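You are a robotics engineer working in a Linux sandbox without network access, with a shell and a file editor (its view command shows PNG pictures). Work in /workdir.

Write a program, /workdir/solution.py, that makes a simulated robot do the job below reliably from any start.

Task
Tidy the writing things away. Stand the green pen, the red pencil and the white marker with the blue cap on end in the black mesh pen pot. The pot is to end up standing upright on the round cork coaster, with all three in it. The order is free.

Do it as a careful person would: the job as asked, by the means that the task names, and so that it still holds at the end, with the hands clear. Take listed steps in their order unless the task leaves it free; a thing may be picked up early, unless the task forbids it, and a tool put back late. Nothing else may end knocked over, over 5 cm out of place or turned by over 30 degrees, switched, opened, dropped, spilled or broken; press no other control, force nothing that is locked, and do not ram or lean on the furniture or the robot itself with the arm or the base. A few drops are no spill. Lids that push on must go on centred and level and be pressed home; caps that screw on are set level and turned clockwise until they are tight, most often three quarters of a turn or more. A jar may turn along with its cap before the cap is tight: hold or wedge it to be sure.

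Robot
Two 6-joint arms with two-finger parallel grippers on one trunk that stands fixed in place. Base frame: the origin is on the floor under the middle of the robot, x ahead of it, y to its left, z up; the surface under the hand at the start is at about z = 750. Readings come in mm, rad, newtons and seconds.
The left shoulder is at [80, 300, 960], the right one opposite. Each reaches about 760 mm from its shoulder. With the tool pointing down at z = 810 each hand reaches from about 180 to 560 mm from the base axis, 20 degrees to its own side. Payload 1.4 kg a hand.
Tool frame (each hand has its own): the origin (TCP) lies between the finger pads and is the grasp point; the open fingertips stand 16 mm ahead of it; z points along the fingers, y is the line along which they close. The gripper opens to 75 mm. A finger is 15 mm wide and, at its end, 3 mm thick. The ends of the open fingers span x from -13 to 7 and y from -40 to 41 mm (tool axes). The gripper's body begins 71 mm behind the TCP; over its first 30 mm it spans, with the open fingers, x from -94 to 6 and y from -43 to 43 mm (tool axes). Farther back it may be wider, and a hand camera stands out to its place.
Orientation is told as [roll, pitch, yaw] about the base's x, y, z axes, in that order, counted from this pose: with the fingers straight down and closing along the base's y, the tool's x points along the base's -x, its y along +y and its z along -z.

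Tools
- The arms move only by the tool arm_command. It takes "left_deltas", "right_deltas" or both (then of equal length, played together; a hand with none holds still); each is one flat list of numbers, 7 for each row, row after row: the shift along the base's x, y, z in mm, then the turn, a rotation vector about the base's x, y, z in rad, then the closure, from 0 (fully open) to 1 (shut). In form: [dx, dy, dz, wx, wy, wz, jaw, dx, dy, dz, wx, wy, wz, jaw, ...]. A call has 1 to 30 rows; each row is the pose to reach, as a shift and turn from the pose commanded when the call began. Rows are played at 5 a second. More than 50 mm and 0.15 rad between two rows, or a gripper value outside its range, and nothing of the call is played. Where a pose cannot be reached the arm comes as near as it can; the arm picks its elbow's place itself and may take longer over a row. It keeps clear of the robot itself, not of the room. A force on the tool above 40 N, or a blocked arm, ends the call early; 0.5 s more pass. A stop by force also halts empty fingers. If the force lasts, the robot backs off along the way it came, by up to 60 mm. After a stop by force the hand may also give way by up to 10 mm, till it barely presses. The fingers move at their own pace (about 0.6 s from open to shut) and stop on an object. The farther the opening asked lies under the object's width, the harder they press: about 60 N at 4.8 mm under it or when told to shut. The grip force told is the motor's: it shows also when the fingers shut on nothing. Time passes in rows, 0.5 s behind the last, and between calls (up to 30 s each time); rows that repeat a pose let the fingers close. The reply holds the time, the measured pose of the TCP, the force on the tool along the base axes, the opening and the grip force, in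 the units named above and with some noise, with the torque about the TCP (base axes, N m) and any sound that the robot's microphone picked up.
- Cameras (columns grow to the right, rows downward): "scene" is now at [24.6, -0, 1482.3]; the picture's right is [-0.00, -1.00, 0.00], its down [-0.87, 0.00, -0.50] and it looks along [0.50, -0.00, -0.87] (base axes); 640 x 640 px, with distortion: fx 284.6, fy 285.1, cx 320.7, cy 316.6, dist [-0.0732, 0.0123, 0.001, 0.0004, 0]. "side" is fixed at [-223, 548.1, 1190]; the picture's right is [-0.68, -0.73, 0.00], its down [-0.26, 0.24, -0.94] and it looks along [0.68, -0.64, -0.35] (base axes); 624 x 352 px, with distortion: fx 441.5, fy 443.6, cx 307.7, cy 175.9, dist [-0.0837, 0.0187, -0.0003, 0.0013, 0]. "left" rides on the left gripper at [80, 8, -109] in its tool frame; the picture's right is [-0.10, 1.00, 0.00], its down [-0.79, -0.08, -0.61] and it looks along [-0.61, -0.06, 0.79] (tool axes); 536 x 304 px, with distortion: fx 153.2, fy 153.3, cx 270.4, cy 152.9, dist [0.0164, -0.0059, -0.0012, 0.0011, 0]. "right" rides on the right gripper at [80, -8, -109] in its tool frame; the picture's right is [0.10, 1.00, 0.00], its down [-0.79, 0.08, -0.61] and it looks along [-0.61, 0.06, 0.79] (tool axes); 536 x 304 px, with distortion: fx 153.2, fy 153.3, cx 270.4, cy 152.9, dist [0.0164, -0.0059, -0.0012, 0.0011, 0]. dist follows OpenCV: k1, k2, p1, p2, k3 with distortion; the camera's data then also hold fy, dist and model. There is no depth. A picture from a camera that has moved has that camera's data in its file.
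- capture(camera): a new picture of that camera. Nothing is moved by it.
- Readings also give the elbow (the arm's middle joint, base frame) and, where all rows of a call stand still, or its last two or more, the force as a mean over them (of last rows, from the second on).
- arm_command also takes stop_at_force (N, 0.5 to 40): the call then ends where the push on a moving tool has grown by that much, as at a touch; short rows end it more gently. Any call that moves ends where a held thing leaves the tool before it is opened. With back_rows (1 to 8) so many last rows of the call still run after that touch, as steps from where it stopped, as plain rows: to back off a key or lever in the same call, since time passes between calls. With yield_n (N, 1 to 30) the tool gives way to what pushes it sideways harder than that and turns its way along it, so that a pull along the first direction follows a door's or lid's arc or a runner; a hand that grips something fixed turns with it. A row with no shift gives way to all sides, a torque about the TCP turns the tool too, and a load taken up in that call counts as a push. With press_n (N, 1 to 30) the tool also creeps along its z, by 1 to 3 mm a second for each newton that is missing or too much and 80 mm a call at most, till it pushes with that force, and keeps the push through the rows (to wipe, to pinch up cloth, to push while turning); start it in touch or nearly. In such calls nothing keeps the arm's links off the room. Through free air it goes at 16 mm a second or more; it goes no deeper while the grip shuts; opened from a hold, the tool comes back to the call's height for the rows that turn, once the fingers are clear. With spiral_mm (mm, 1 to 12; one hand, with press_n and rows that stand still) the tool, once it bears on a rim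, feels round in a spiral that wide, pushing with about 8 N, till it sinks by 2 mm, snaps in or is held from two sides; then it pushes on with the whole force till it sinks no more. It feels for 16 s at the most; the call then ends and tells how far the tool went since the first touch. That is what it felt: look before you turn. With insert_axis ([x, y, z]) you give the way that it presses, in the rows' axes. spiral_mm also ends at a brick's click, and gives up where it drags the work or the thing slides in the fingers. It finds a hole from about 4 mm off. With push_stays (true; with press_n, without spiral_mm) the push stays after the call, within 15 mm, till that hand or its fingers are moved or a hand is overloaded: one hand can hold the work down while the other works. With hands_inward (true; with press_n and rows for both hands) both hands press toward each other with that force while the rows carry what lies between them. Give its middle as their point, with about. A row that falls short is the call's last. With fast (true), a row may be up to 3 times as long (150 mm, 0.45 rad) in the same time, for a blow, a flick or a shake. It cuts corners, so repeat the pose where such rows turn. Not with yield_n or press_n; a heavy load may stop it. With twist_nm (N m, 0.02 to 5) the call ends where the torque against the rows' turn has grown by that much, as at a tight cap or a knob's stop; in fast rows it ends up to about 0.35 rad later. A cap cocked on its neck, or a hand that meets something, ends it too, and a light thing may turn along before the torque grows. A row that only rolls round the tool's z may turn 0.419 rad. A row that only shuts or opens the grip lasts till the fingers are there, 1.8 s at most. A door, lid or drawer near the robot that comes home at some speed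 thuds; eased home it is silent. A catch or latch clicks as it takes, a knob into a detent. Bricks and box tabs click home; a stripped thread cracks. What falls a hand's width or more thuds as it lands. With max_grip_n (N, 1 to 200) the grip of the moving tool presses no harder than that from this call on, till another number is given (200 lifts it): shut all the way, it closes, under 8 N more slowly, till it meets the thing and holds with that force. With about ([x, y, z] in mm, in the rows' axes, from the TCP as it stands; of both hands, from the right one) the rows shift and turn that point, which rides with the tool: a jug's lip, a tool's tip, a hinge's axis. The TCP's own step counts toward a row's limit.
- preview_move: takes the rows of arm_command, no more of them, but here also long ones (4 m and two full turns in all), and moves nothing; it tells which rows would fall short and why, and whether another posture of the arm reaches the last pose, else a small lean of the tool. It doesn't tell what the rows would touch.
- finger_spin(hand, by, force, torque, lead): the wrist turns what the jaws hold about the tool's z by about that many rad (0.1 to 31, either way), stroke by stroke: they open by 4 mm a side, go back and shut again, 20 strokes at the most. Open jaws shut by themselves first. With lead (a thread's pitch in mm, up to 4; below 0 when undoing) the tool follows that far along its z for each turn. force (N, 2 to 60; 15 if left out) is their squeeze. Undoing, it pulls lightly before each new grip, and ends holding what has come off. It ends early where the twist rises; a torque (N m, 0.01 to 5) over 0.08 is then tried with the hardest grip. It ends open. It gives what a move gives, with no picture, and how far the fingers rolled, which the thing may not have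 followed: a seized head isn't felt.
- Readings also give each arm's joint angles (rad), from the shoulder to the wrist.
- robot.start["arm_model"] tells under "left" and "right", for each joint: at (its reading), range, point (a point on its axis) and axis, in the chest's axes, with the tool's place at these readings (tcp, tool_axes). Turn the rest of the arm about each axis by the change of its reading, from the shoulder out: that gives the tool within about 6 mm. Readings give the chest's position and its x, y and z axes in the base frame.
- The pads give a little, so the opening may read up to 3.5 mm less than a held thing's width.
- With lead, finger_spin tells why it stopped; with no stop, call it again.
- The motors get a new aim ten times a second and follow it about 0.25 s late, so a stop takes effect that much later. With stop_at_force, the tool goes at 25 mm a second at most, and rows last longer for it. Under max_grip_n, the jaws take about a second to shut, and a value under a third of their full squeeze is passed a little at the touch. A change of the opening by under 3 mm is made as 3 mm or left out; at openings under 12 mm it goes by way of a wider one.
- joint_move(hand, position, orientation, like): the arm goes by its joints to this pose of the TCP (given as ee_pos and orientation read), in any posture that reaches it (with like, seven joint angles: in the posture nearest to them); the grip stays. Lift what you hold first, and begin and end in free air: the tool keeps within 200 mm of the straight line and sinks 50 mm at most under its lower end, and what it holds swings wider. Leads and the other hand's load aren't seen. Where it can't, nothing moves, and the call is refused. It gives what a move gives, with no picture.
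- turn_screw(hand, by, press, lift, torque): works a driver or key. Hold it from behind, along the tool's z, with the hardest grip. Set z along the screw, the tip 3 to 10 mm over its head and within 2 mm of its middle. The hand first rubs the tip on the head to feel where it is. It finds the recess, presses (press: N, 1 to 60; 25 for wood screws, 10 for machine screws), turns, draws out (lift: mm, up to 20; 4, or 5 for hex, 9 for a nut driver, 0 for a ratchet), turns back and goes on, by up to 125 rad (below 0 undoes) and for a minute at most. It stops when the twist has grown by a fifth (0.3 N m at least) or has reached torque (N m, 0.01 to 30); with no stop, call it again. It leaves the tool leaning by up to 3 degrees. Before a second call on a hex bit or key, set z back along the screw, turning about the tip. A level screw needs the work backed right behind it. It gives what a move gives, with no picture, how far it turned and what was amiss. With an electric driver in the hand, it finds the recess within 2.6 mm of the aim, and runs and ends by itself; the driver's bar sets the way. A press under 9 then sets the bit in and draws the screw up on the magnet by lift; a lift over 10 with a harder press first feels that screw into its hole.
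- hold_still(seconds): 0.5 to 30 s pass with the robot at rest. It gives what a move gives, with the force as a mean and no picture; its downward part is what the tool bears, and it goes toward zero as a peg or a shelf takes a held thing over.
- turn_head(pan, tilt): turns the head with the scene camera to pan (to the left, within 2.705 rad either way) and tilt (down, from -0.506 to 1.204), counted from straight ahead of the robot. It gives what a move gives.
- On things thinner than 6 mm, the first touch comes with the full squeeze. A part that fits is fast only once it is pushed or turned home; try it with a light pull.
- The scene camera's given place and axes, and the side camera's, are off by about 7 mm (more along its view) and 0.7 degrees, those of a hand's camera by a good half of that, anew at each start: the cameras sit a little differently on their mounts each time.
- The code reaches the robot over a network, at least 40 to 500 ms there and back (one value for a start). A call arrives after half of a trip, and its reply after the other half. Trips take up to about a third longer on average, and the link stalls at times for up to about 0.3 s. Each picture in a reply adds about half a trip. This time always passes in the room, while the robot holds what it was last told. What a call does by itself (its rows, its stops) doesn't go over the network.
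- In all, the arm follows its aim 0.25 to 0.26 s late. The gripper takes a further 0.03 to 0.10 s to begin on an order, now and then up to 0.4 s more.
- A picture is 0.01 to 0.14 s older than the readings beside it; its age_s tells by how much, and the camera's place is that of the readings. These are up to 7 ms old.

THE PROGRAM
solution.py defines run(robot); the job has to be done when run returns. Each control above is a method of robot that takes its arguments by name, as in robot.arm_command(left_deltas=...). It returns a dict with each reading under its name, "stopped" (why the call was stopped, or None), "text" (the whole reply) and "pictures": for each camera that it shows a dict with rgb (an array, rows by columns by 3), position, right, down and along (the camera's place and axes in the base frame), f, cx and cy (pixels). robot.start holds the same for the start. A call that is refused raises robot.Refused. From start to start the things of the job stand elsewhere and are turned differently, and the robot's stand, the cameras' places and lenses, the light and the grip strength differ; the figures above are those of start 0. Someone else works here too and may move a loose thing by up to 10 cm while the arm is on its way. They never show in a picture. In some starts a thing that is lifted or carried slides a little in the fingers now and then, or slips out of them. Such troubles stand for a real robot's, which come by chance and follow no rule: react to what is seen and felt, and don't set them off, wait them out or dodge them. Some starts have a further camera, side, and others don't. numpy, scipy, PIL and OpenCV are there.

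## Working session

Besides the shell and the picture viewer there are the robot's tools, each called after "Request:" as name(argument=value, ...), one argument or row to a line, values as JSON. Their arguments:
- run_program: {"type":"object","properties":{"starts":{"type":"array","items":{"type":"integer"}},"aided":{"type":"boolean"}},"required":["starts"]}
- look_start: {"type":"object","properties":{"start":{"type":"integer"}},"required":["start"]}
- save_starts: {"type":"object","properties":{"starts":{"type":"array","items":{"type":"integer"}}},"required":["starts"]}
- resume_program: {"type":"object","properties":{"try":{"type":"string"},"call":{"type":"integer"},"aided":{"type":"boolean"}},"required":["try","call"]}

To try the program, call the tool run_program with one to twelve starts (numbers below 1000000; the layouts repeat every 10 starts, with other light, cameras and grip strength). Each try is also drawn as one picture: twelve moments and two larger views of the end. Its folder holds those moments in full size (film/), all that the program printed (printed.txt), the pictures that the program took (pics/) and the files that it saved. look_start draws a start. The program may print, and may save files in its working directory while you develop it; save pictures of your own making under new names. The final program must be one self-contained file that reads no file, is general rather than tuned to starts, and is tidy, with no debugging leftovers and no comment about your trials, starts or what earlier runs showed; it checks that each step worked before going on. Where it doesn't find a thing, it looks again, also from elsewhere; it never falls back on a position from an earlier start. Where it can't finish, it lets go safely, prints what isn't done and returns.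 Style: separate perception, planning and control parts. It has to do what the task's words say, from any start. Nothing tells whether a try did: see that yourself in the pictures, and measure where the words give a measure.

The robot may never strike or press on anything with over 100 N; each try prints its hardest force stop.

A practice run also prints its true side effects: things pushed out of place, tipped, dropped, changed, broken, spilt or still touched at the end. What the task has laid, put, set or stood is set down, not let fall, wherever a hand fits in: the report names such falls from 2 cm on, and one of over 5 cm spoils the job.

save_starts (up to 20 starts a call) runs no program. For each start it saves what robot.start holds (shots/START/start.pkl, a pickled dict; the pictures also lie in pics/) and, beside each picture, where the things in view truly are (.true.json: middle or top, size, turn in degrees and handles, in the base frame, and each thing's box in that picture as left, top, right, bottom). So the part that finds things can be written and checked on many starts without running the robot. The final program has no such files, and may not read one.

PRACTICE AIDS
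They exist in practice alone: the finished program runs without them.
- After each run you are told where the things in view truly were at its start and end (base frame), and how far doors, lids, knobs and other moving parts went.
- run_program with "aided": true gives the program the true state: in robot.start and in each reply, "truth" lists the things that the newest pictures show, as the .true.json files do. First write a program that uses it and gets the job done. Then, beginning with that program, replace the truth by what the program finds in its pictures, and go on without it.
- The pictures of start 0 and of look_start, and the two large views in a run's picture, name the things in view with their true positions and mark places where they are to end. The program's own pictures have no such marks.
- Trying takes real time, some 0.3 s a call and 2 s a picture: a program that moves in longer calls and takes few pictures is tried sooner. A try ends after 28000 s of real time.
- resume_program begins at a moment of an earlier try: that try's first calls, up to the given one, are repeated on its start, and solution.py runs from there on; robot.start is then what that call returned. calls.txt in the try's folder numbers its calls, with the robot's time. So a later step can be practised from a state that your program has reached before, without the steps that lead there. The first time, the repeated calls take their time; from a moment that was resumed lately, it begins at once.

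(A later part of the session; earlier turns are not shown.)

```bash
cd /workdir; cat src/d_things.py
```

```text
# ======================================================================
# Perception: finding the things in located pictures
# ======================================================================

@lru_cache(None)
def band_stations(kind):
    """For each band, places along the rod with their lengths; negative just beyond its ends."""
    stations = []
    for colour, start, end, radius, weight in kind.bands:
        count = int(np.ceil((end - start) / 2.5))
        inside = start + (np.arange(count) + 0.5) * (end - start) / count
        beyond = np.array([s for s in (start - 4, start - 2, end + 2, end + 4)
                           if not any(c == colour and a - 3 < s < b + 3 and a != start for c, a, b, _, _ in kind.bands)])
        lengths = np.r_[np.full(count, (end - start) / count), np.full(len(beyond), -2.0)]
        stations.append((colour, np.r_[inside, beyond], lengths, radius, weight))
    return stations


def rod_match(view, kind, backs, axes, pot=None):
    """For many poses of a rod: a score, the length of its telling colour that is seen, and that is in view."""
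    score, seen, in_view = np.zeros((3, len(backs)))
    for colour, s, lengths, radius, weight in band_stations(kind):
        points = backs[:, None] + s[:, None] * axes[:, None]
        pixels = view.project(points)
        size = view.pixel_size(points)
        count = int(np.sum(lengths > 0))
        tangent = np.diff(view.project(points[:, :1] + np.array([0.0, s[count - 1] - s[0]])[:, None] * axes[:, None]), axis=1)
        across = unit(tangent[..., ::-1] * [1, -1])
        slant = norm(np.cross(axes[:, None], unit(points - view.pose.p)))
        half = radius / size / np.sqrt(view.depth(points).clip(1) / norm(points - view.pose.p))
        inner, outer = np.maximum(half - 1.2, 0.25 * half)[..., None] * across, (half + 1.3)[..., None] * across
        mark = view.marks[colour]
        core = (sample(mark, pixels) + sample(mark, pixels + inner) + sample(mark, pixels - inner)) / 3
        flank = (sample(mark, pixels + outer) + sample(mark, pixels - outer)) / 2
        shown = view.sees(points, pixels) * slant
        doubt = 0.25 if pot is None else np.where(behind_mesh(view, points, pot), 0.05, 0.2)
        gain = np.where(lengths > 0, core - 0.7 * flank - doubt, core - flank)
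        score += weight * np.sum(shown * gain * lengths, 1)
        if colour == kind.bands[0][0]:
            seen += np.sum(shown * np.clip(2 * (core - flank), 0, 1) * lengths.clip(0), 1)
            in_view += np.sum(shown * lengths.clip(0), 1)
    return score, seen, in_view


def behind_mesh(view, points, pot):
    """Whether the pot's wall stands between the camera and points in or near the pot."""
    sight = view.pose.p - points
    below = pot[2] + POT_HEIGHT - points[..., 2]
    crossing = points + sight * (below / np.maximum(sight[..., 2], 1))[..., None]
    return (below > 0) & (norm(crossing[..., :2] - pot[:2]) > POT_INSIDE)


@dataclass(frozen=True)
class Sighting:
    """A rod as found, with its score and how many mm of its colour each view saw and could have seen."""
    rod: Rod
    score: float
    seen: np.ndarray
    in_view: np.ndarray

    def convincing(self, length, share):
        return self.seen.max() >= length and self.seen.sum() >= share * self.in_view.sum()


def fit_rod(views, kind, poses, seeds, sigma, penalty=None, pot=None):
    """The best rod among those that poses(parameters) gives, as back ends and axes."""
    def score(params):
        total = sum(rod_match(view, kind, *poses(params), pot)[0] for view in views)
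        return total - penalty(params) if penalty else total

    params, value = climb(score, seeds, np.array(sigma, float), rounds=11)
    backs, axes = poses(params[None])
    _, seen, in_view = np.array([rod_match(view, kind, backs, axes, pot) for view in views])[..., 0].T
    return Sighting(Rod(kind, backs[0], axes[0]), value, seen, in_view)


def find_lying(views, kind, within, near=None):
    """A rod that lies on the desk where within(points) holds; only close to the rod near, if given."""
    level, random = DESK_Z + kind.radius, np.random.default_rng(2)
    colour = kind.bands[0][0]
    places = np.concatenate([np.arange(start, end) for c, start, end, _, _ in kind.bands if c == colour])
    seeds = [np.empty((0, 3))] if near is None else [[[*near.middle[:2], bearing(near.axis)]]]
    for view in views:
        pixels = np.argwhere(view.marks[colour] > 0.35)[:, ::-1]
        points = view.onto_level(pixels, level)
        points = points[within(points) & (near is None or norm(points - near.middle) < 260)]
        if len(points) < 5:
            continue
        points = points[np.unique(np.rint(points[:, :2] / 3), axis=0, return_index=True)[1]]
        first = points[random.integers(len(points), size=900)]
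        around = cKDTree(points).query_ball_point(first, 0.7 * kind.length)
        second = points[[random.choice(found) for found in around]]
        angle = bearing(second - first) + np.pi * random.integers(2, size=len(first))
        middle = first + (kind.length / 2 - random.choice(places, len(first)))[:, None] * heading(angle)
        seeds.append(np.column_stack([middle[:, :2], angle]))
    seeds = np.concatenate(seeds)
    if not len(seeds):
        return None

    def poses(params):
        axes = heading(params[:, 2])
        return at_height(params, level) - axes * kind.length / 2, axes

    def search(seeds):
        return fit_rod(views, kind, poses, seeds, (3, 3, 0.04))

    found = search(seeds)
    offsets = np.arange(-kind.length / 2, kind.length / 2, 3.0)
    turned = np.column_stack([found.rod.at(kind.length / 2 + offsets)[:, :2], np.full_like(offsets, bearing(-found.rod.axis))])
    found = max(found, search(turned), key=lambda f: f.score)
    return found if found.convincing(25, 0.45) and found.score > 15 else None


def find_potted(views, kind, pot):
    """A rod that stands on the pot's floor and comes out through its mouth, or None."""
    room, random = POT_INSIDE - kind.radius + 1.5, np.random.default_rng(3)
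    floor, rise = pot[2] + POT_FLOOR + 0.4 * kind.radius, POT_HEIGHT - POT_FLOOR - 0.4 * kind.radius
    foot = heading(random.uniform(0, 2 * np.pi, 2500)) * room * random.uniform(0, 1, (2500, 1)) ** 0.35
    mouth = heading(random.uniform(0, 2 * np.pi, 2500)) * room * random.uniform(0, 1, (2500, 1)) ** 0.15
    seeds = np.column_stack([foot[:, :2], mouth[:, :2]])

    def outside(params):
        return 4 * (np.maximum(norm(params[:, :2]) - room, 0) ** 2 + np.maximum(norm(params[:, 2:]) - room, 0) ** 2)

    def search(back_down):
        def poses(params):
            feet, axes = at_height(pot[:2] + params[:, :2], floor), unit(at_height(params[:, 2:] - params[:, :2], rise))
            return (feet, axes) if back_down else (feet + axes * kind.length, -axes)
        return fit_rod(views, kind, poses, seeds, (4, 4, 3, 3), outside, pot)

    found = max(search(True), search(False), key=lambda f: f.score)
    return found if found.convincing(12, 0.25) and found.score > 10 else None


def find_held(views, tool, held, pot):
    """The rod in the fingers, which may have slid or swung from where it was held; or None."""
    station = -held.back @ held.axis
    across = np.cross(held.axis, [0, 1, 0])
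    spread = np.array([12, 4, 3.5, 0.2, 0.035])

    def poses(params):
        along, out, aside, swing, skew = params.T[..., None]
        axes = unit(np.cos(swing) * held.axis + np.sin(swing) * across + skew * [0, 1, 0])
        backs = held.at(station) + out * across + aside * [0, 1, 0] - (station + along) * axes
        return tool.apply(backs), axes @ tool.R.T

    random = np.random.default_rng(5)
    seeds = random.normal(size=(3000, 5)) * spread * random.choice([0.3, 1, 2], (3000, 1)) ** [1, 0, 0, 1, 0]
    found = fit_rod(views, held.kind, poses, seeds, spread * [0.3, 0.5, 0.5, 0.15, 0.5],
                    lambda params: 1.5 * np.sum(np.log1p((params / spread) ** 2) * [1, 3, 3, 1, 3], 1), pot)
    return found if found.convincing(18, 0.4) and found.score > 15 else None


RIM_BAND, FOOT_BAND = (39.0, 92.0, 2.0, 5.5), (38.8, 4.0, 2.0, 8.0)


def band_outline(view, pots, ring, band):
    """Where a band (radius, level, thickness, height) of the pot shows: pixels, outward normals, half widths.

    A pot is given by its place and by how far its axis leans toward x and y.
    """
    radius, level, thickness, height = band
    axis = unit(at_height(pots[:, 3:], 1.0))[:, None]
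    middle = pots[:, None, :3] + level * axis
    points = middle + radius * (ring - np.sum(ring * axis, -1)[..., None] * UP)
    pixels = view.project(points)
    outward = unit(np.roll(pixels, -1, 1) - np.roll(pixels, 1, 1))[..., ::-1] * [1, -1]
    outward *= np.sign(np.sum(outward * (pixels - view.project(middle)), -1))[..., None]
    half = sum(np.abs(np.sum((view.project(points + reach / 2) - pixels) * outward, -1))
               for reach in (thickness * ring, height * axis))
    return pixels, outward, np.minimum(half, 20)[..., None]


def pot_match(view, pots, count):
    """How well the dark rim and the dark foot of a pot show at these places, and the share in view."""
    ring = circle(1.0, count)

    def edge(pixels, outward, half):
        inner = sample(view.shade, pixels + np.maximum(half - 0.9, 0) * outward)
        outer = sample(view.shade, pixels + (half + 1.0) * outward)
        shown = view.uncovered(pixels)
        return np.mean([shown * np.clip(inner - outer, -0.4, 0.7) * ramp(inner, 0.2, 0.7), shown], -1)

    pixels, outward, half = band_outline(view, pots, ring, RIM_BAND)
    rim = edge(pixels, outward, half) + edge(pixels, -outward, half)
    match, shown = 0.3 * rim + 0.4 * edge(*band_outline(view, pots, ring, FOOT_BAND))
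    floor = view.project(pots[:, None, :3] + circle(24.0, 8) + POT_FLOOR * UP)
    filled = view.uncovered(floor) * (ramp(sample(view.shade, floor), 0.3, 0.7) - 0.6)
    return 2 * match + 0.3 * filled.mean(1), shown


def fit_pot(views, pots, seeds, sigma, penalty=None):
    """The best pot among those that pots(parameters) gives, if it is plain to see."""
    def score(params, count=48):
        total = sum(pot_match(view, pots(params), count)[0] for view in views)
        return total - penalty(params) if penalty else total

    if len(seeds) > 600:
        seeds = seeds[np.argsort(-score(seeds, 12))[:600]]
    pot = pots(climb(score, seeds, np.array(sigma, float))[0][None])
    match, shown = np.array([pot_match(view, pot, 48) for view in views])[..., 0].T
    fit_pot.last = (match, shown)
    return pot[0] if shown.max() > 0.45 and match.sum() > 0.45 * shown.sum() else None


def find_pot(views, places, ground):
    """The middle of the underside of a pot that stands near one of the places, or None."""
    def pots(params):
        return np.column_stack([params, ground(params), np.zeros_like(params)])

    pot = fit_pot(views, pots, places[:, :2], (2, 2))
    return None if pot is None else pot[:3]


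def find_carried_pot(views, near):
    """A pot in the air close to the place near: its place and its lean, or None."""
    spread = np.array([6, 6, 6, 0.05, 0.05])
    seeds = np.random.default_rng(4).normal(size=(2500, 5)) * spread
    return fit_pot(views, lambda params: params + np.r_[near, 0, 0], seeds, spread / 3,
                   lambda params: 0.004 * norm(params / spread) ** 2)


def coaster_match(view, places, count):
    """How well the edge of a cork disc shows at these places, and the share of it in view."""
    colour = blur(view.colour, 0.6)
    cork = colour[..., 0] - 1.2 * colour[..., 1]
    plain = ramp(np.abs(colour[..., 1] - 0.27), 0.2, 0.1) * ramp(np.abs(colour[..., 2] + 0.56), 0.3, 0.17)
    ring = circle(1.0, count)
    gap = (1.2 + 0.9 * view.pixel_size(places))[:, None, None]
    inner, outer = (view.project(places[:, None] + (COASTER_RADIUS + side * gap) * ring) for side in (-1, 1))
    shown = view.uncovered(inner) & view.uncovered(outer) & (sample(view.marks["dark"], inner) < 0.3)
    step = np.clip(sample(cork, inner) - sample(cork, outer), -0.15, 0.3) / 0.3
    return np.mean(shown * (step * sample(plain, inner) - 0.1), 1), shown.mean(1)


def find_coaster(views, seeds):
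    """The middle of the coaster's top, near one of the seeds, or None."""
    def score(params, count=72):
        return sum(coaster_match(view, at_height(params, DESK_Z + COASTER_HEIGHT), count)[0] for view in views)

    seeds = seeds[:, :2]
    if len(seeds) > 600:
        seeds = seeds[np.argsort(-score(seeds, 16))[:600]]
    place, _ = climb(score, seeds, np.full(2, 2.0), rounds=7)
    coaster = at_height(place, DESK_Z + COASTER_HEIGHT)
    match, shown = np.array([coaster_match(view, coaster[None], 72) for view in views])[..., 0].T
    find_coaster.last = (match, shown)
    return coaster if shown.max() > 0.35 and match.sum() > 0.33 * shown.sum() else None


def within_reach(desk, points):
    """Whether points lie over the strip of the desk where the things of the job can be."""
    depth = desk.depth(points)
    return (depth > -70) & (depth < 400) & (norm(points[..., :2]) < 820) & (np.abs(points[..., 1]) < 560)


def places_around(point, reach, step):
    return point + level_grid((-reach, -reach), (reach + 0.1, reach + 0.1), step, 0).reshape(-1, 3)


def desk_places(desk):
    places = desk.points[::2, ::2].reshape(-1, 3)
    return places[within_reach(desk, places) & (desk.depth(places) > 10)]


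def read_scene(views, desk, last):
    """All that the views show.  A coaster that is hidden now is taken to be where it was last seen."""
    scene = Scene(coaster=find_coaster(views, desk_places(desk)))
    if scene.coaster is None:
        scene.coaster = last.coaster
    scene.pot = find_pot(views, desk_places(desk), scene.ground)
    for kind in KINDS:
        lying = find_lying(views, kind, lambda points: within_reach(desk, points))
        potted = None if scene.pot is None else find_potted(views, kind, scene.pot)
        if potted and not (lying and lying.score > potted.score):
            scene.potted[kind] = potted.rod
        elif lying:
            scene.lying[kind] = lying.rod
    return scene
```

```bash
cd /workdir; cat src/f_plan.py
```

```text
# ======================================================================
# Planning: free space and routes
# ======================================================================

class Space:
    """Where one arm may move: over the front strip of the desk, clear of things and of the other arm."""

    ROUTE_MARGIN = 22.0
    LEVELS, DEPTHS = (790, 800, 880, 910), (350, 420, 420, 355)

    def __init__(self, kin, desk, things, other_arm):
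        self.kin, self.desk = kin, desk
        self.obstacles = np.concatenate([things, other_arm + [0, 0, 0, 12]]).astype(np.float32)
        self.extra_depth = max(0.0, float(np.max(desk.depth(things[:, :3]), initial=0)) - 320)

    def room(self, points):
        """How far points are from what stands at the back of the desk, and from the robot's stand."""
        back = np.interp(points[..., 2], self.LEVELS, self.DEPTHS) + self.extra_depth - self.desk.depth(points)
        shelf = np.maximum(points[..., 0] - 135, points[..., 2] - 897)
        return np.minimum(np.minimum(back, shelf), norm(points[..., :2]) - 70)

    def ball_clearance(self, centres, radii, floor):
        apart = cdist(centres.reshape(-1, 3), self.obstacles[:, :3]) - self.obstacles[:, 3]
        gaps = np.minimum(apart.min(1).reshape(centres.shape[:-1]), centres[..., 2] - floor)
        return np.min(gaps - radii, -1)

    def clearance(self, q, width, load=None, floor=DESK_Z):
        """The least gap at each of the postures q, with a load given as spheres in the tool frame."""
        pose, balls = self.kin.pose(q), self.kin.balls(q)[:, 2:]
        corners = pose.apply(hand_corners(round(width)))
        local = (self.obstacles[:, :3] - pose.p[:, None].astype(np.float32)) @ pose.R.astype(np.float32)
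        elbow, foot = self.kin.links(q)[0][1][:, None], self.kin.base - 60 * UP
        gaps = [np.min(hand_distance(local, width) - self.obstacles[:, 3], 1),
                np.min(np.minimum(self.room(corners), corners[..., 2] - floor), 1),
                np.min(segment_distance(corners, foot, elbow), 1) - 55,
                np.min(self.room(balls), 1) - self.kin.LINK_RADIUS,
                self.ball_clearance(balls, self.kin.LINK_RADIUS, DESK_Z)]
        if load is not None:
            gaps.append(self.ball_clearance(pose.apply(load[:, :3]), load[:, 3], floor))
        return np.min(gaps, 0)

    def detours(self, start, goal):
        """Paths by way of two postures each, the straight one among them."""
        def raised(q, heights):
            pose = self.kin.pose(q)
            postures, margin = self.kin.solve(Pose(pose.p + heights[:, None] * UP, np.tile(pose.R, (len(heights), 1, 1))))
            return np.where(margin[:, None] > -0.05, postures, q)

        random, count = np.random.default_rng(6), 500
        size = np.linspace(0, 1, count)
        ends = [raised(q, 170 * random.uniform(0, 1, count) * np.minimum(6 * size, 1)) for q in (start, goal)]
        vias = [a + (b - a) * random.uniform(0, 0.5, (count, 1)) * random.integers(2, size=(count, 1))
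                + 0.45 * size[:, None] ** 2 * random.normal(size=(count, 6)) for a, b in (ends, ends[::-1])]
        low, high = np.minimum.reduce([self.kin.limits[0], start, goal]), np.maximum.reduce([self.kin.limits[1], start, goal])
        return np.stack(np.broadcast_arrays(start, *np.clip(vias, low, high), goal), 1)

    def route(self, start, goal, width, load=None):
        """A short path of postures that keeps its margin, or nears obstacles only as its ends do; or None."""
        paths = self.detours(start, goal)
        middles = self.kin.pose(subdivided(paths, 4)).p
        legs = norm(np.diff(paths, axis=1) * [2, 2, 1.5, 1, 1, 0.7]).sum(1)
        cost = 150 * legs + norm(np.diff(middles, axis=1)).sum(1)
        if load is not None:
            cost += np.mean(4 * np.maximum(70 - self.desk.depth(middles), 0) + middles[..., 2], 1)
        at_start, at_goal = self.clearance(np.array([start, goal]), width, load)
        best = (-6.0, None)
        for path in paths[np.argsort(cost)]:
            fine, way = evenly(self.kin, path, 14.0)
            wanted = np.minimum(np.minimum(at_start + 0.1 * way, at_goal + 0.1 * (way[-1] - way)), self.ROUTE_MARGIN)
            spare = np.min(self.clearance(fine, width, load) - wanted)
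            if spare > -1.5:
                return path
            best = max(best, (spare, path), key=lambda found: found[0])
        return best[1]


def subdivided(path, parts):
    """Paths of postures with each leg cut into so many parts."""
    shares = np.arange(parts)[:, None] / parts
    legs = path[..., :-1, None, :] + shares * np.diff(path, axis=-2)[..., None, :]
    return np.concatenate([legs.reshape(path.shape[:-2] + (-1, 6)), path[..., -1:, :]], -2)


def way_along(kin, path, lever):
    """How far the hand has gone at each posture; a turn counts with the given lever."""
    pose = kin.pose(path)
    turns = norm(rotvec(pose.R[1:] @ np.swapaxes(pose.R[:-1], 1, 2)))
    return np.r_[0, np.cumsum(np.maximum(norm(np.diff(pose.p, axis=0)), lever * turns) + 1e-6)]


def resampled(path, way, wanted):
    return np.column_stack([np.interp(wanted, way, joint) for joint in path.T])


def evenly(kin, path, spacing):
    """A path's postures at even steps of the hand, and the way up to each."""
    path = subdivided(path, 8)
    way = way_along(kin, path, 130)
    wanted = np.linspace(0, way[-1], int(way[-1] / spacing) + 2)
    return resampled(path, way, wanted), wanted


def straight(start, goal, count=7):
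    """Poses along the straight line between two."""
    steps = np.linspace(0, 1, count)[:, None] * start.step_to(goal)
    return Pose(start.p + steps[:, :3], turn(steps[:, 3:]) @ start.R)


def reach_and_clearance(space, poses, width, floor=DESK_Z):
    """For stacks of poses that an arm passes in turn: the postures, the least margin and the least clearance."""
    postures, margins = map(np.array, zip(*map(space.kin.solve, poses)))
    margin, clearance = margins.min(0), np.full(margins.shape[1], -50.0)
    reached = np.flatnonzero(margin > 0)
    for batch in np.array_split(reached, len(reached) // 150 + 1):
        if len(batch):
            clearance[batch] = np.min([space.clearance(q[batch], width, floor=floor) for q in postures], 0)
    return postures, margin, clearance


# ======================================================================
# Planning: picking, standing and laying rods
# ======================================================================

HOVER = 55.0


@dataclass(frozen=True)
class Grasp:
    """A rod in a hand's tool frame, and the opening with which the hand comes to it."""
    hand: str
    held: Rod
    width: float

    def pose(self, rod):
        """The tool's pose that has the rod, lying on the desk, in this grasp."""
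        R = frame(rod.axis, -UP) @ frame(self.held.axis, UP).T
        return Pose(rod.back - R @ self.held.back, R)


def hovering(kin, pose, height=HOVER):
    """The pose lifted; near the end of the arm's reach also drawn in a little."""
    inward = at_height(kin.base - pose.p, 0)
    return pose.shifted(height * (UP + 0.6 * ramp(norm(inward), 400, 500)[..., None] * unit(inward)))


def skimming(pose, kind):
    """The pose lifted until the fingertips just clear the rod."""
    return pose.shifted((2 * kind.radius + 4) * UP)


def between_pads(points):
    """Whether points of the tool frame lie between the ends of the fingers."""
    x, z = points[..., 0], points[..., 2]
    return (z < 16) & (z > -25) & (x < 6) & (x > -6 - 0.89 * (16 - z))


def holds(kind, stations):
    """The ways to take a lying rod at these stations, with the fingertips on the desk."""
    for station, tilt, sign in itertools.product(stations, np.radians([-30, -20, -10, 0, 10, 18, 25]), (1, -1)):
        axis, down = sign * np.array([np.cos(tilt), 0, np.sin(tilt)]), np.array([-np.sin(tilt), 0, np.cos(tilt)])
        line = (np.max(FINGERTIP @ down) - kind.radius) * down + np.arange(-50, 50, 0.5)[:, None] * axis
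        pinched = line[between_pads(line)]
        if len(pinched) >= 22:
            grip = pinched[np.argmin(np.abs(pinched[:, 0] - max(pinched[:, 0].mean(), -6)))]
            yield Rod(kind, grip - station * axis, axis)


def pick_merit(space, grasp, rod):
    """How good a grasp is to reach and to hold; None if it cannot be reached."""
    pose = grasp.pose(rod)
    poses = [pose, skimming(pose, rod.kind), hovering(space.kin, pose)]
    _, (margin,), (clearance,) = reach_and_clearance(space, [pose[None] for pose in poses], grasp.width, -np.inf)
    if clearance < 3:
        return None
    tips = pose.apply([[0, side * (grasp.width / 2 + 1), 16] for side in (-1, 1)])
    pinched = np.sum(between_pads(grasp.held.at(np.arange(rod.kind.length))))
    return (0.6 * min(clearance, 15) + 25 * min(margin, 0.25) + 5 * space.desk.bare(tips).mean()
            + 0.4 * grasp.width + 0.5 * min(pinched, 19))


@dataclass(frozen=True)
class Insertion:
    """Tool poses with the rod over the pot, on its floor, and after letting go; params is what they came from."""
    hover: Pose
    seated: Pose
    away: Pose
    params: np.ndarray
    merit: float


def release_width(kind):
    return 2 * kind.radius + 14


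def insertion_poses(scene, held, params):
    """Tool poses and the rod's clearance for: azimuth, lean, the lean's side, and the offset at half height."""
    azimuth, lean, side = params[:, :3].T
    lean, kind = np.clip(lean, 0.07, 0.45), held.kind
    top, foot = sorted(held.ends, key=norm)
    up = np.cos(lean)[:, None] * UP + np.sin(lean)[:, None] * heading(azimuth + side)
    R = frame(up, heading(azimuth)) @ frame(unit(top - foot), UP).T
    middle = scene.pot + at_height(params[:, 3:], POT_HEIGHT / 2)
    on_floor, at_mouth, over_mouth = (middle + up * (level - POT_HEIGHT / 2) / up[:, 2:]
                                      for level in (POT_FLOOR + 1, POT_HEIGHT, POT_HEIGHT + 24))
    gap = POT_INSIDE - np.maximum(norm((on_floor - scene.pot)[:, :2]), norm((at_mouth - scene.pot)[:, :2]))
    for rod in scene.potted.values():
        apart = segment_distance(rod.spheres[:, :3], on_floor[:, None], (over_mouth + 60 * up)[:, None])
        gap = np.minimum(gap, apart.min(1) - rod.kind.radius + 2)
    seated = Pose(on_floor - R @ foot, R)
    away = seated.shifted(-55 * R[..., 2] + 8 * UP)
    return seated.shifted(over_mouth - on_floor), seated, away, gap - kind.radius


def plan_insertion(space, scene, held, like=None, rounds=5):
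    """The best way to stand the held rod in the pot, close to the insertion like if given; or None."""
    def merit(params, thorough=True):
        hover, seated, away, gap = insertion_poses(scene, held, params)
        value = np.minimum(gap, 11) + 0.1 * gap - 3 * params[:, 2] ** 2 - 12 * np.abs(params[:, 1] - 0.28)
        if like is not None:
            value -= 5 * np.minimum(norm(wrapped(params - like.params)[:, :3] * [1, 2, 0.5]), 1)
        if not thorough:
            margin = np.min([space.kin.solve(pose)[1] for pose in (hover, seated, away)], 0)
            return value + 25 * np.minimum(margin, 0.25) - 100 * (margin <= 0)
        poses = [seated, seated.shifted(0.3 * (hover.p - seated.p)), hover, away]
        _, margin, clearance = reach_and_clearance(space, poses, release_width(held.kind))
        return value + 25 * np.minimum(margin, 0.25) + 0.8 * np.minimum(clearance, 14) - 100 * ((clearance < 1) | (gap < 0))

    random, count = np.random.default_rng(7), 2500
    seeds = np.column_stack([random.uniform(-np.pi, np.pi, count), random.uniform(0.1, 0.42, count),
                             random.normal(0, 0.5, count), random.normal(0, 9, (count, 2))])
    seeds = seeds[np.argsort(-merit(seeds, False) + random.normal(0, 2, count))[:30 + 20 * rounds]]
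    seeds = seeds if like is None else np.vstack([seeds, like.params])
    params, value = climb(merit, seeds, np.array([0.15, 0.05, 0.2, 4, 4]), rounds, keep=5, brood=12)
    if value < -40:
        return None
    hover, seated, away, _ = insertion_poses(scene, held, params[None])
    return Insertion(hover[0], seated[0], away[0], params, value)


def ranked_grasps(spaces, rod, stations, failed):
    """Reachable grasps of a lying rod with their merits; those like the failed ones count less."""
    ranked = []
    for hand, held in itertools.product(HANDS, holds(rod.kind, stations)):
        for slack in (24, 14):
            grasp = Grasp(hand, held, 2 * rod.kind.radius + slack)
            merit = pick_merit(spaces[hand], grasp, rod)
            if merit is not None:
                alike = sum(other.held.kind == rod.kind and norm(other.held.back - held.back) < 25 for other in failed)
                ranked.append((merit - 5 * alike, grasp))
                break
    return sorted(ranked, key=lambda entry: -entry[0])


def plan_potting(spaces, scene, rod, failed):
    """The best grasp of a lying rod together with an insertion for it, or None."""
    plans = []
    for merit, grasp in ranked_grasps(spaces, rod, rod.kind.grips, failed):
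        insertion = plan_insertion(spaces[grasp.hand], scene, grasp.held, rounds=1)
        if insertion:
            kin = spaces[grasp.hand].kin
            change = norm(kin.solve(grasp.pose(rod))[0] - kin.solve(insertion.hover)[0])
            plans.append((merit + insertion.merit - 2 * change, grasp, insertion))
    return max(plans, key=lambda plan: plan[0])[1:] if plans else None


def plan_laying(space, held, near):
    """A tool pose that lays the held rod on free desk in the neighbourhood of near, or None."""
    places = desk_places(space.desk)
    places = places[(np.abs(space.desk.depth(places) - 160) < 90) & (norm(places[:, :2] - near[:2]) < 330)]
    random = np.random.default_rng(8)
    places = places[random.integers(len(places), size=900)]
    tilt = np.clip(np.arctan(held.axis[2] / held.axis[0]), -0.55, 0.45)
    R = frame(heading(random.uniform(-np.pi, np.pi, len(places))), -UP) @ frame(np.array([np.cos(tilt), 0, np.sin(tilt)]), UP).T
    lowest = min(np.min(FINGERTIP @ R[0, 2]), np.min(held.ends @ R[0, 2]) - held.kind.radius)
    poses = Pose(at_height(places - R @ held.middle, DESK_Z - lowest), R)
    postures, margin, clearance = reach_and_clearance(space, [poses, hovering(space.kin, poses)], release_width(held.kind), -np.inf)
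    along = poses.apply(held.spheres[:, :3])
    gap = np.minimum(clearance, space.ball_clearance(along, held.kind.radius, -np.inf))
    merit = (np.minimum(gap, 55) + 60 * np.minimum(margin, 0.25) - 0.15 * norm(places[:, :2] - near[:2])
             + 30 * space.desk.bare(along).mean(1) + 0.5 * np.minimum(space.desk.depth(along).min(1), 90))
    merit[gap < 5] = -np.inf
    return poses[np.argmax(merit)] if np.isfinite(merit.max()) else None


# ======================================================================
# Planning: carrying the pot, and looking on
# ======================================================================

RIM_WIDTH, RIM_DEPTH, RIM_APPROACH, POT_LIFT = 22.0, 14.0, 80.0, 18.0


@dataclass(frozen=True)
class Carry:
    """A hand's grip on the pot's wall (the tool, from the pot's underside), and where and how far turned it ends."""
    hand: str
    grip: Pose
    goal: np.ndarray
    twist: float
    merit: float

    def pose(self, pot, share=0.0):
        return Pose(pot, turn(share * self.twist * UP)) @ self.grip


def backed(pose, distance):
    """The pose drawn back along the fingers."""
    return pose.shifted(-distance * pose.R[..., 2])


def pot_outline(pot):
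    return np.concatenate([pot + circle(POT_RADIUS, 6) + level * UP for level in (0, POT_HEIGHT)])


def plan_carry(hand, space, bare_space, scene, goal, like=None):
    """The best way for a hand to take the pot by its wall and bring it to goal, or None.

    space has the pot among its obstacles, bare_space has not.
    """
    side, tilt, flip = all_pairings(np.arange(48) * np.pi / 24, np.radians(np.arange(-50, 51, 10)), (1, -1))
    outward = heading(side)
    ahead = np.sin(tilt)[:, None] * np.cross(UP, outward) - np.cos(tilt)[:, None] * UP
    R = np.roll(frame(flip[:, None] * outward, ahead), 1, -1)
    grips = Pose((POT_RADIUS - 1.5) * outward + (POT_HEIGHT - RIM_DEPTH) * UP, R)
    poses = [grips.shifted(scene.pot - back * ahead) for back in (0, 25, 50, RIM_APPROACH)]
    _, margin, clearance = reach_and_clearance(space, poses, RIM_WIDTH)
    merit = np.minimum(clearance, 8) * 2 + 25 * np.minimum(margin, 0.25) - 5 * tilt ** 2
    if scene.potted:
        rods = np.concatenate([rod.spheres for rod in scene.potted.values()])
        merit += 0.6 * np.minimum(np.min([np.min(hand_distance((rods[:, :3] - pose.p[:, None]) @ R, RIM_WIDTH) - rods[:, 3], 1)
                                          for pose in poses], 0), 22)
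    if like is not None:
        merit -= 8 * np.minimum(norm(rotvec(R @ like.grip.R.T)), 1)
    taken = np.flatnonzero(clearance > 1)
    taken, twist = all_pairings(taken[np.argsort(-merit[taken])[:90]], np.arange(-1.6, 1.7, 0.4))
    poses = []
    for share, lift, back in ((0, POT_LIFT, 0), (0.33, POT_LIFT, 0), (0.67, POT_LIFT, 0), (1, 0, 0), (1, 0, RIM_APPROACH)):
        turned = axis_turns(2, share * twist)
        offsets = np.einsum("nij,nj->ni", turned, grips.p[taken] - back * ahead[taken])
        poses.append(Pose(scene.pot + share * (goal - scene.pot) + lift * UP + offsets, turned @ R[taken]))
    _, margin, clearance = reach_and_clearance(bare_space, poses, RIM_WIDTH)
    merit = np.where(clearance > 3, merit[taken] + 25 * np.minimum(margin, 0.25) - 2.5 * np.abs(twist), -np.inf)
    if not np.isfinite(merit).any():
        return None
    best = np.argmax(merit)
    return Carry(hand, grips[taken[best]], goal, float(twist[best]), float(merit[best]))


def in_sight(eyes, points, blockers):
    """Whether no sphere stands between each eye and each of its points."""
    apart = segment_distance(blockers[:, :3], eyes[..., None, None, :], points[..., None, :])
    return np.all(apart > blockers[:, 3], -1)


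def plan_lookout(space, mount, half_field, targets, blockers, now, distance=250.0):
    """Postures from which a hand's camera sees the targets past the blockers, and enough desk; the best first."""
    def visible(tool, points):
        local = (points - tool.p[:, None]) @ tool.R
        seen = (local - mount.p) @ mount.R
        inside = np.all(np.abs(seen[..., :2]) < half_field * seen[..., 2:], -1)
        return inside & in_sight(mount.p, local, hand_spheres(OPEN)[:-2] - [0, 0, 0, 3])

    random, count = np.random.default_rng(9), 9000
    centre = targets.mean(0)
    rise = random.uniform(0.45, 1.15, count)[:, None]
    back = np.cos(rise) * heading(random.uniform(-np.pi, np.pi, count)) + np.sin(rise) * UP
    eye = centre + back * distance * random.uniform(0.75, 1.45, (count, 1))
    ahead = unit(-back + random.normal(0, 0.35, (count, 3)) - 0.3 * UP)
    R = np.roll(frame(ahead, random.normal(size=(count, 3))), 2, -1)
    tool = Pose(eye - R @ mount.p, R)
    postures, margin = space.kin.solve(tool)
    taken = np.flatnonzero(margin > 0.03)[:1500]
    taken = taken[np.argsort(-visible(tool[taken], targets).mean(1), kind="stable")[:350]]
    if not len(taken):
        return postures[taken]
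    tool, eye, postures = tool[taken], eye[taken], postures[taken]
    seen = np.mean(visible(tool, targets) & in_sight(eye, targets, blockers), 1)
    wood = space.desk.points[::16, ::16][space.desk.mask[::16, ::16] > 0]
    wood = wood[np.argsort(norm(wood - centre))[:150]]
    grain = np.sum(visible(tool, wood) & (norm(wood - eye[:, None]) < 430), 1)
    from_head = segment_distance(space.kin.balls(postures)[:, -8:, None], space.desk.eye, targets).min(1) > 55
    baseline = norm(np.cross(unit(eye - centre), unit(space.desk.eye - centre)))
    clearance = space.clearance(postures, OPEN)
    merit = (60 * seen + 0.4 * np.minimum(grain, 70) + 8 * from_head.mean(1) + 20 * baseline + 0.3 * np.minimum(clearance, 55)
             - 0.08 * np.abs(norm(eye - centre) - distance) - 3 * norm(postures - now))
    good = np.flatnonzero((clearance > 22) & (seen > 0.4))
    return postures[good[np.argsort(-merit[good])]]


def parking_pose(hand):
    """A pose near the shoulder, out of the head camera's way, that faces the desk."""
    side = 1 if hand == "left" else -1
    return Pose(np.array([280.0, 310.0 * side, 985.0]), turn([-0.35 * side, -0.22, 0]) @ TOOL_DOWN)
```

```bash
cd /workdir; cat src/g_control.py
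```

```text
# ======================================================================
# Control: the arms and the cameras
# ======================================================================

class Setback(Exception):
    """A step did not work out; the job looks at the desk again and plans anew."""


@dataclass(frozen=True)
class Pace:
    """The most that a row may shift and turn."""
    shift: float
    angle: float


BRISK, LADEN, GENTLE = Pace(38, 0.11), Pace(28, 0.1), Pace(13, 0.05)


class Arm:
    """Moves one hand to true poses, making up for the joints' friction and for the error of their readings.

    The lead is how far each joint's command lies beyond its reading.
    """

    FRICTION_LEAD = np.array([4, 9, 6.5, 6.5, 5.5, 5]) / 1000
    MOST_ROWS, ROW_SHIFT, ROW_TURN = 27, 48.0, 0.145

    def __init__(self, robot, hand):
        start = robot.start
        self.robot, self.hand = robot, hand
        self.kin = Kinematics(start["arm_model"][hand], start["chest position"])
        read = Pose(np.array(start[f"{hand}_ee_pos"], float),
                    Rotation.from_euler("xyz", start[f"{hand}_orientation"]).as_matrix() @ TOOL_DOWN)
        view = View(start["pictures"][hand])
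        self.model = HandModel(self.kin, read.inverse() @ view.pose)
        self.half_field = 0.88 * view.size / 2 / view.focal
        self.readings, self.lead = self.kin.posture(start[f"{hand}_joint angles"]), np.zeros(6)
        self.width, self.opening = float(start[f"{hand}_gripper_width"]), OPEN
        self.held = None

    @property
    def pose(self):
        return self.model.tool(self.readings)

    @property
    def posture(self):
        return self.kin.solve(self.pose)[0]

    @property
    def spheres(self):
        return self.kin.spheres(self.posture, self.width)

    @property
    def load(self):
        return None if self.held is None else self.held.spheres

    def play(self, commands, **options):
        """Sends commanded postures as rows, with the present opening, and takes in the readings."""
        origin, poses = self.kin.pose(self.readings + self.lead), self.kin.pose(commands)
        rows = [float(value) for k in range(len(commands)) for value in (*origin.step_to(poses[k]), 1 - self.opening / OPEN)]
        try:
            reply = self.robot.arm_command(**{f"{self.hand}_deltas": rows}, **options)
        except self.robot.Refused as refusal:
            raise Setback(f"the {self.hand} arm's move was refused: {refusal}") from refusal
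        self.width = float(reply[f"{self.hand}_gripper_width"])
        self.readings = self.kin.posture(reply[f"{self.hand}_joint angles"])
        self.lead = np.clip(commands[-1] - self.readings, -self.FRICTION_LEAD, self.FRICTION_LEAD)
        if reply["stopped"]:
            self.lead = np.zeros(6)
            raise Setback(f"the {self.hand} arm was stopped: {reply['stopped']}")

    def stay(self, rows, **options):
        self.play(np.tile(self.readings + self.lead, (rows, 1)), **options)

    def readings_at(self, posture):
        """What the motors will read when the arm truly has this posture."""
        readings = posture
        for _ in range(3):
            readings = readings + np.clip(posture - self.kin.solve(self.model.tool(readings))[0], -0.15, 0.15)
        return readings

    def commands_for(self, path, way, count):
        """Commands for so many rows along a path of wanted readings, with an easy start and end."""
        time = np.linspace(0, 1, count + 1)
        wanted = resampled(path, way, way[-1] * (time - 0.1 * np.sin(2 * np.pi * time)))
        lead, commands = self.lead, [self.readings + self.lead]
        for before, after in zip(wanted, wanted[1:]):
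            lead = np.clip(lead + 12 * (after - before), -self.FRICTION_LEAD, self.FRICTION_LEAD)
            commands.append(after + lead)
        return np.array(commands)

    def follow(self, path, pace):
        """Goes along true postures that begin where the arm is."""
        path = subdivided(path, 8)
        way = way_along(self.kin, path, pace.shift / pace.angle)
        share = (way / way[-1])[:, None]
        path = path + (1 - share) * (self.readings - path[0]) + share * (self.readings_at(path[-1]) - path[-1])
        for count in itertools.count(int(1.45 * way[-1] / pace.shift) + 2):
            commands = self.commands_for(path, way, count)
            if np.diff(way_along(self.kin, commands, self.ROW_SHIFT / self.ROW_TURN)).max() < self.ROW_SHIFT:
                break
        for rows in np.array_split(commands[1:], -(-count // self.MOST_ROWS)):
            self.play(rows)

    def slide(self, goal, pace=GENTLE, tolerance=None):
        """Goes straight to a true pose, and again while it misses by more than the tolerance."""
        for _ in range(1 if tolerance is None else 3):
            postures, margin = self.kin.solve(straight(self.pose, goal))
            if margin[1:].min() < min(margin[0], 0) - 0.07:
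                raise Setback(f"the {self.hand} arm cannot go straight on from here")
            self.follow(postures, pace)
            if tolerance is not None and self.miss(goal) < tolerance:
                break

    def miss(self, goal):
        return norm(self.pose.step_to(goal) * np.repeat([1, 70], 3))

    def touch_down(self, direction=-UP):
        """Creeps on until the fingers, or what they hold, bear lightly on something."""
        self.stay(7, press_n=2, insert_axis=[float(value) for value in direction])

    def grip(self, force):
        self.opening = 0.0
        self.stay(7, max_grip_n=force)

    def open(self, width):
        self.opening, self.held = width, None
        self.stay(4)


class Eyes:
    """Takes pictures and gives them as views whose poses hold in the desk map's frame."""

    def __init__(self, robot, arms):
        self.robot, self.arms = robot, arms
        self.head_step = np.zeros(6)
        self.desk = None

    def picture(self, camera):
        return View(self.robot.capture(camera=camera)["pictures"][camera])

    def hide_robot(self, view, own=None):
        for arm in self.arms.values():
            tool, width = arm.pose, round(arm.width)
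            if arm is own:
                view.hide_behind([tool.apply(part) for part in hand_parts(width, camera=False)], 2)
            else:
                links = [np.linspace(*bone, 4)[:, None] + 36 * OCTAHEDRON for bone in arm.kin.bones(arm.posture)]
                view.hide_behind([tool.apply(part) for part in hand_parts(width)] + [link.reshape(-1, 3) for link in links], 4)

    def head(self):
        view = self.picture("scene")
        view.pose = view.pose.nudged(self.head_step)
        self.hide_robot(view)
        return view

    def hand(self, arm):
        """The view of a hand's camera, or None if the desk's grain does not tell where it is."""
        view, model = self.picture(arm.hand), arm.model
        readings = arm.kin.solve(view.pose @ model.given_mount.inverse())[0]
        arm.readings, arm.lead = readings, arm.lead + arm.readings - readings
        if arm.opening > 25 and len(model.mount_shifts) < 7:
            shift = mount_shift(view, model.given_mount, arm.width)
            model.mount_shifts += [] if shift is None else [shift]
        view.pose = model.camera(readings)
        self.hide_robot(view, arm)
        fix = self.desk.locate(view, view.pose)
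        if fix is None:
            return None
        model.learn(readings, fix)
        view.pose = fix.pose
        return view

    def look(self, *arms):
        """The views of these hands that can be placed, and the head's."""
        return [view for view in map(self.hand, arms) if view] + [self.head()]

    def survey(self):
        """Views of all three cameras, after which the head's pose is refined and the desk mapped anew."""
        head = self.head()
        self.desk = DeskMap(head)
        views = {arm: self.hand(arm) for arm in self.arms.values()}
        step = head_correction([arm.model for arm in views], head.pose, self.head_step)
        self.head_step, head.pose = self.head_step + step, head.pose.nudged(step)
        self.desk = DeskMap(head)
        for arm, view in views.items():
            if view:
                view.pose = arm.model.fixes[-1].pose
        return [view for view in views.values() if view] + [head]
```

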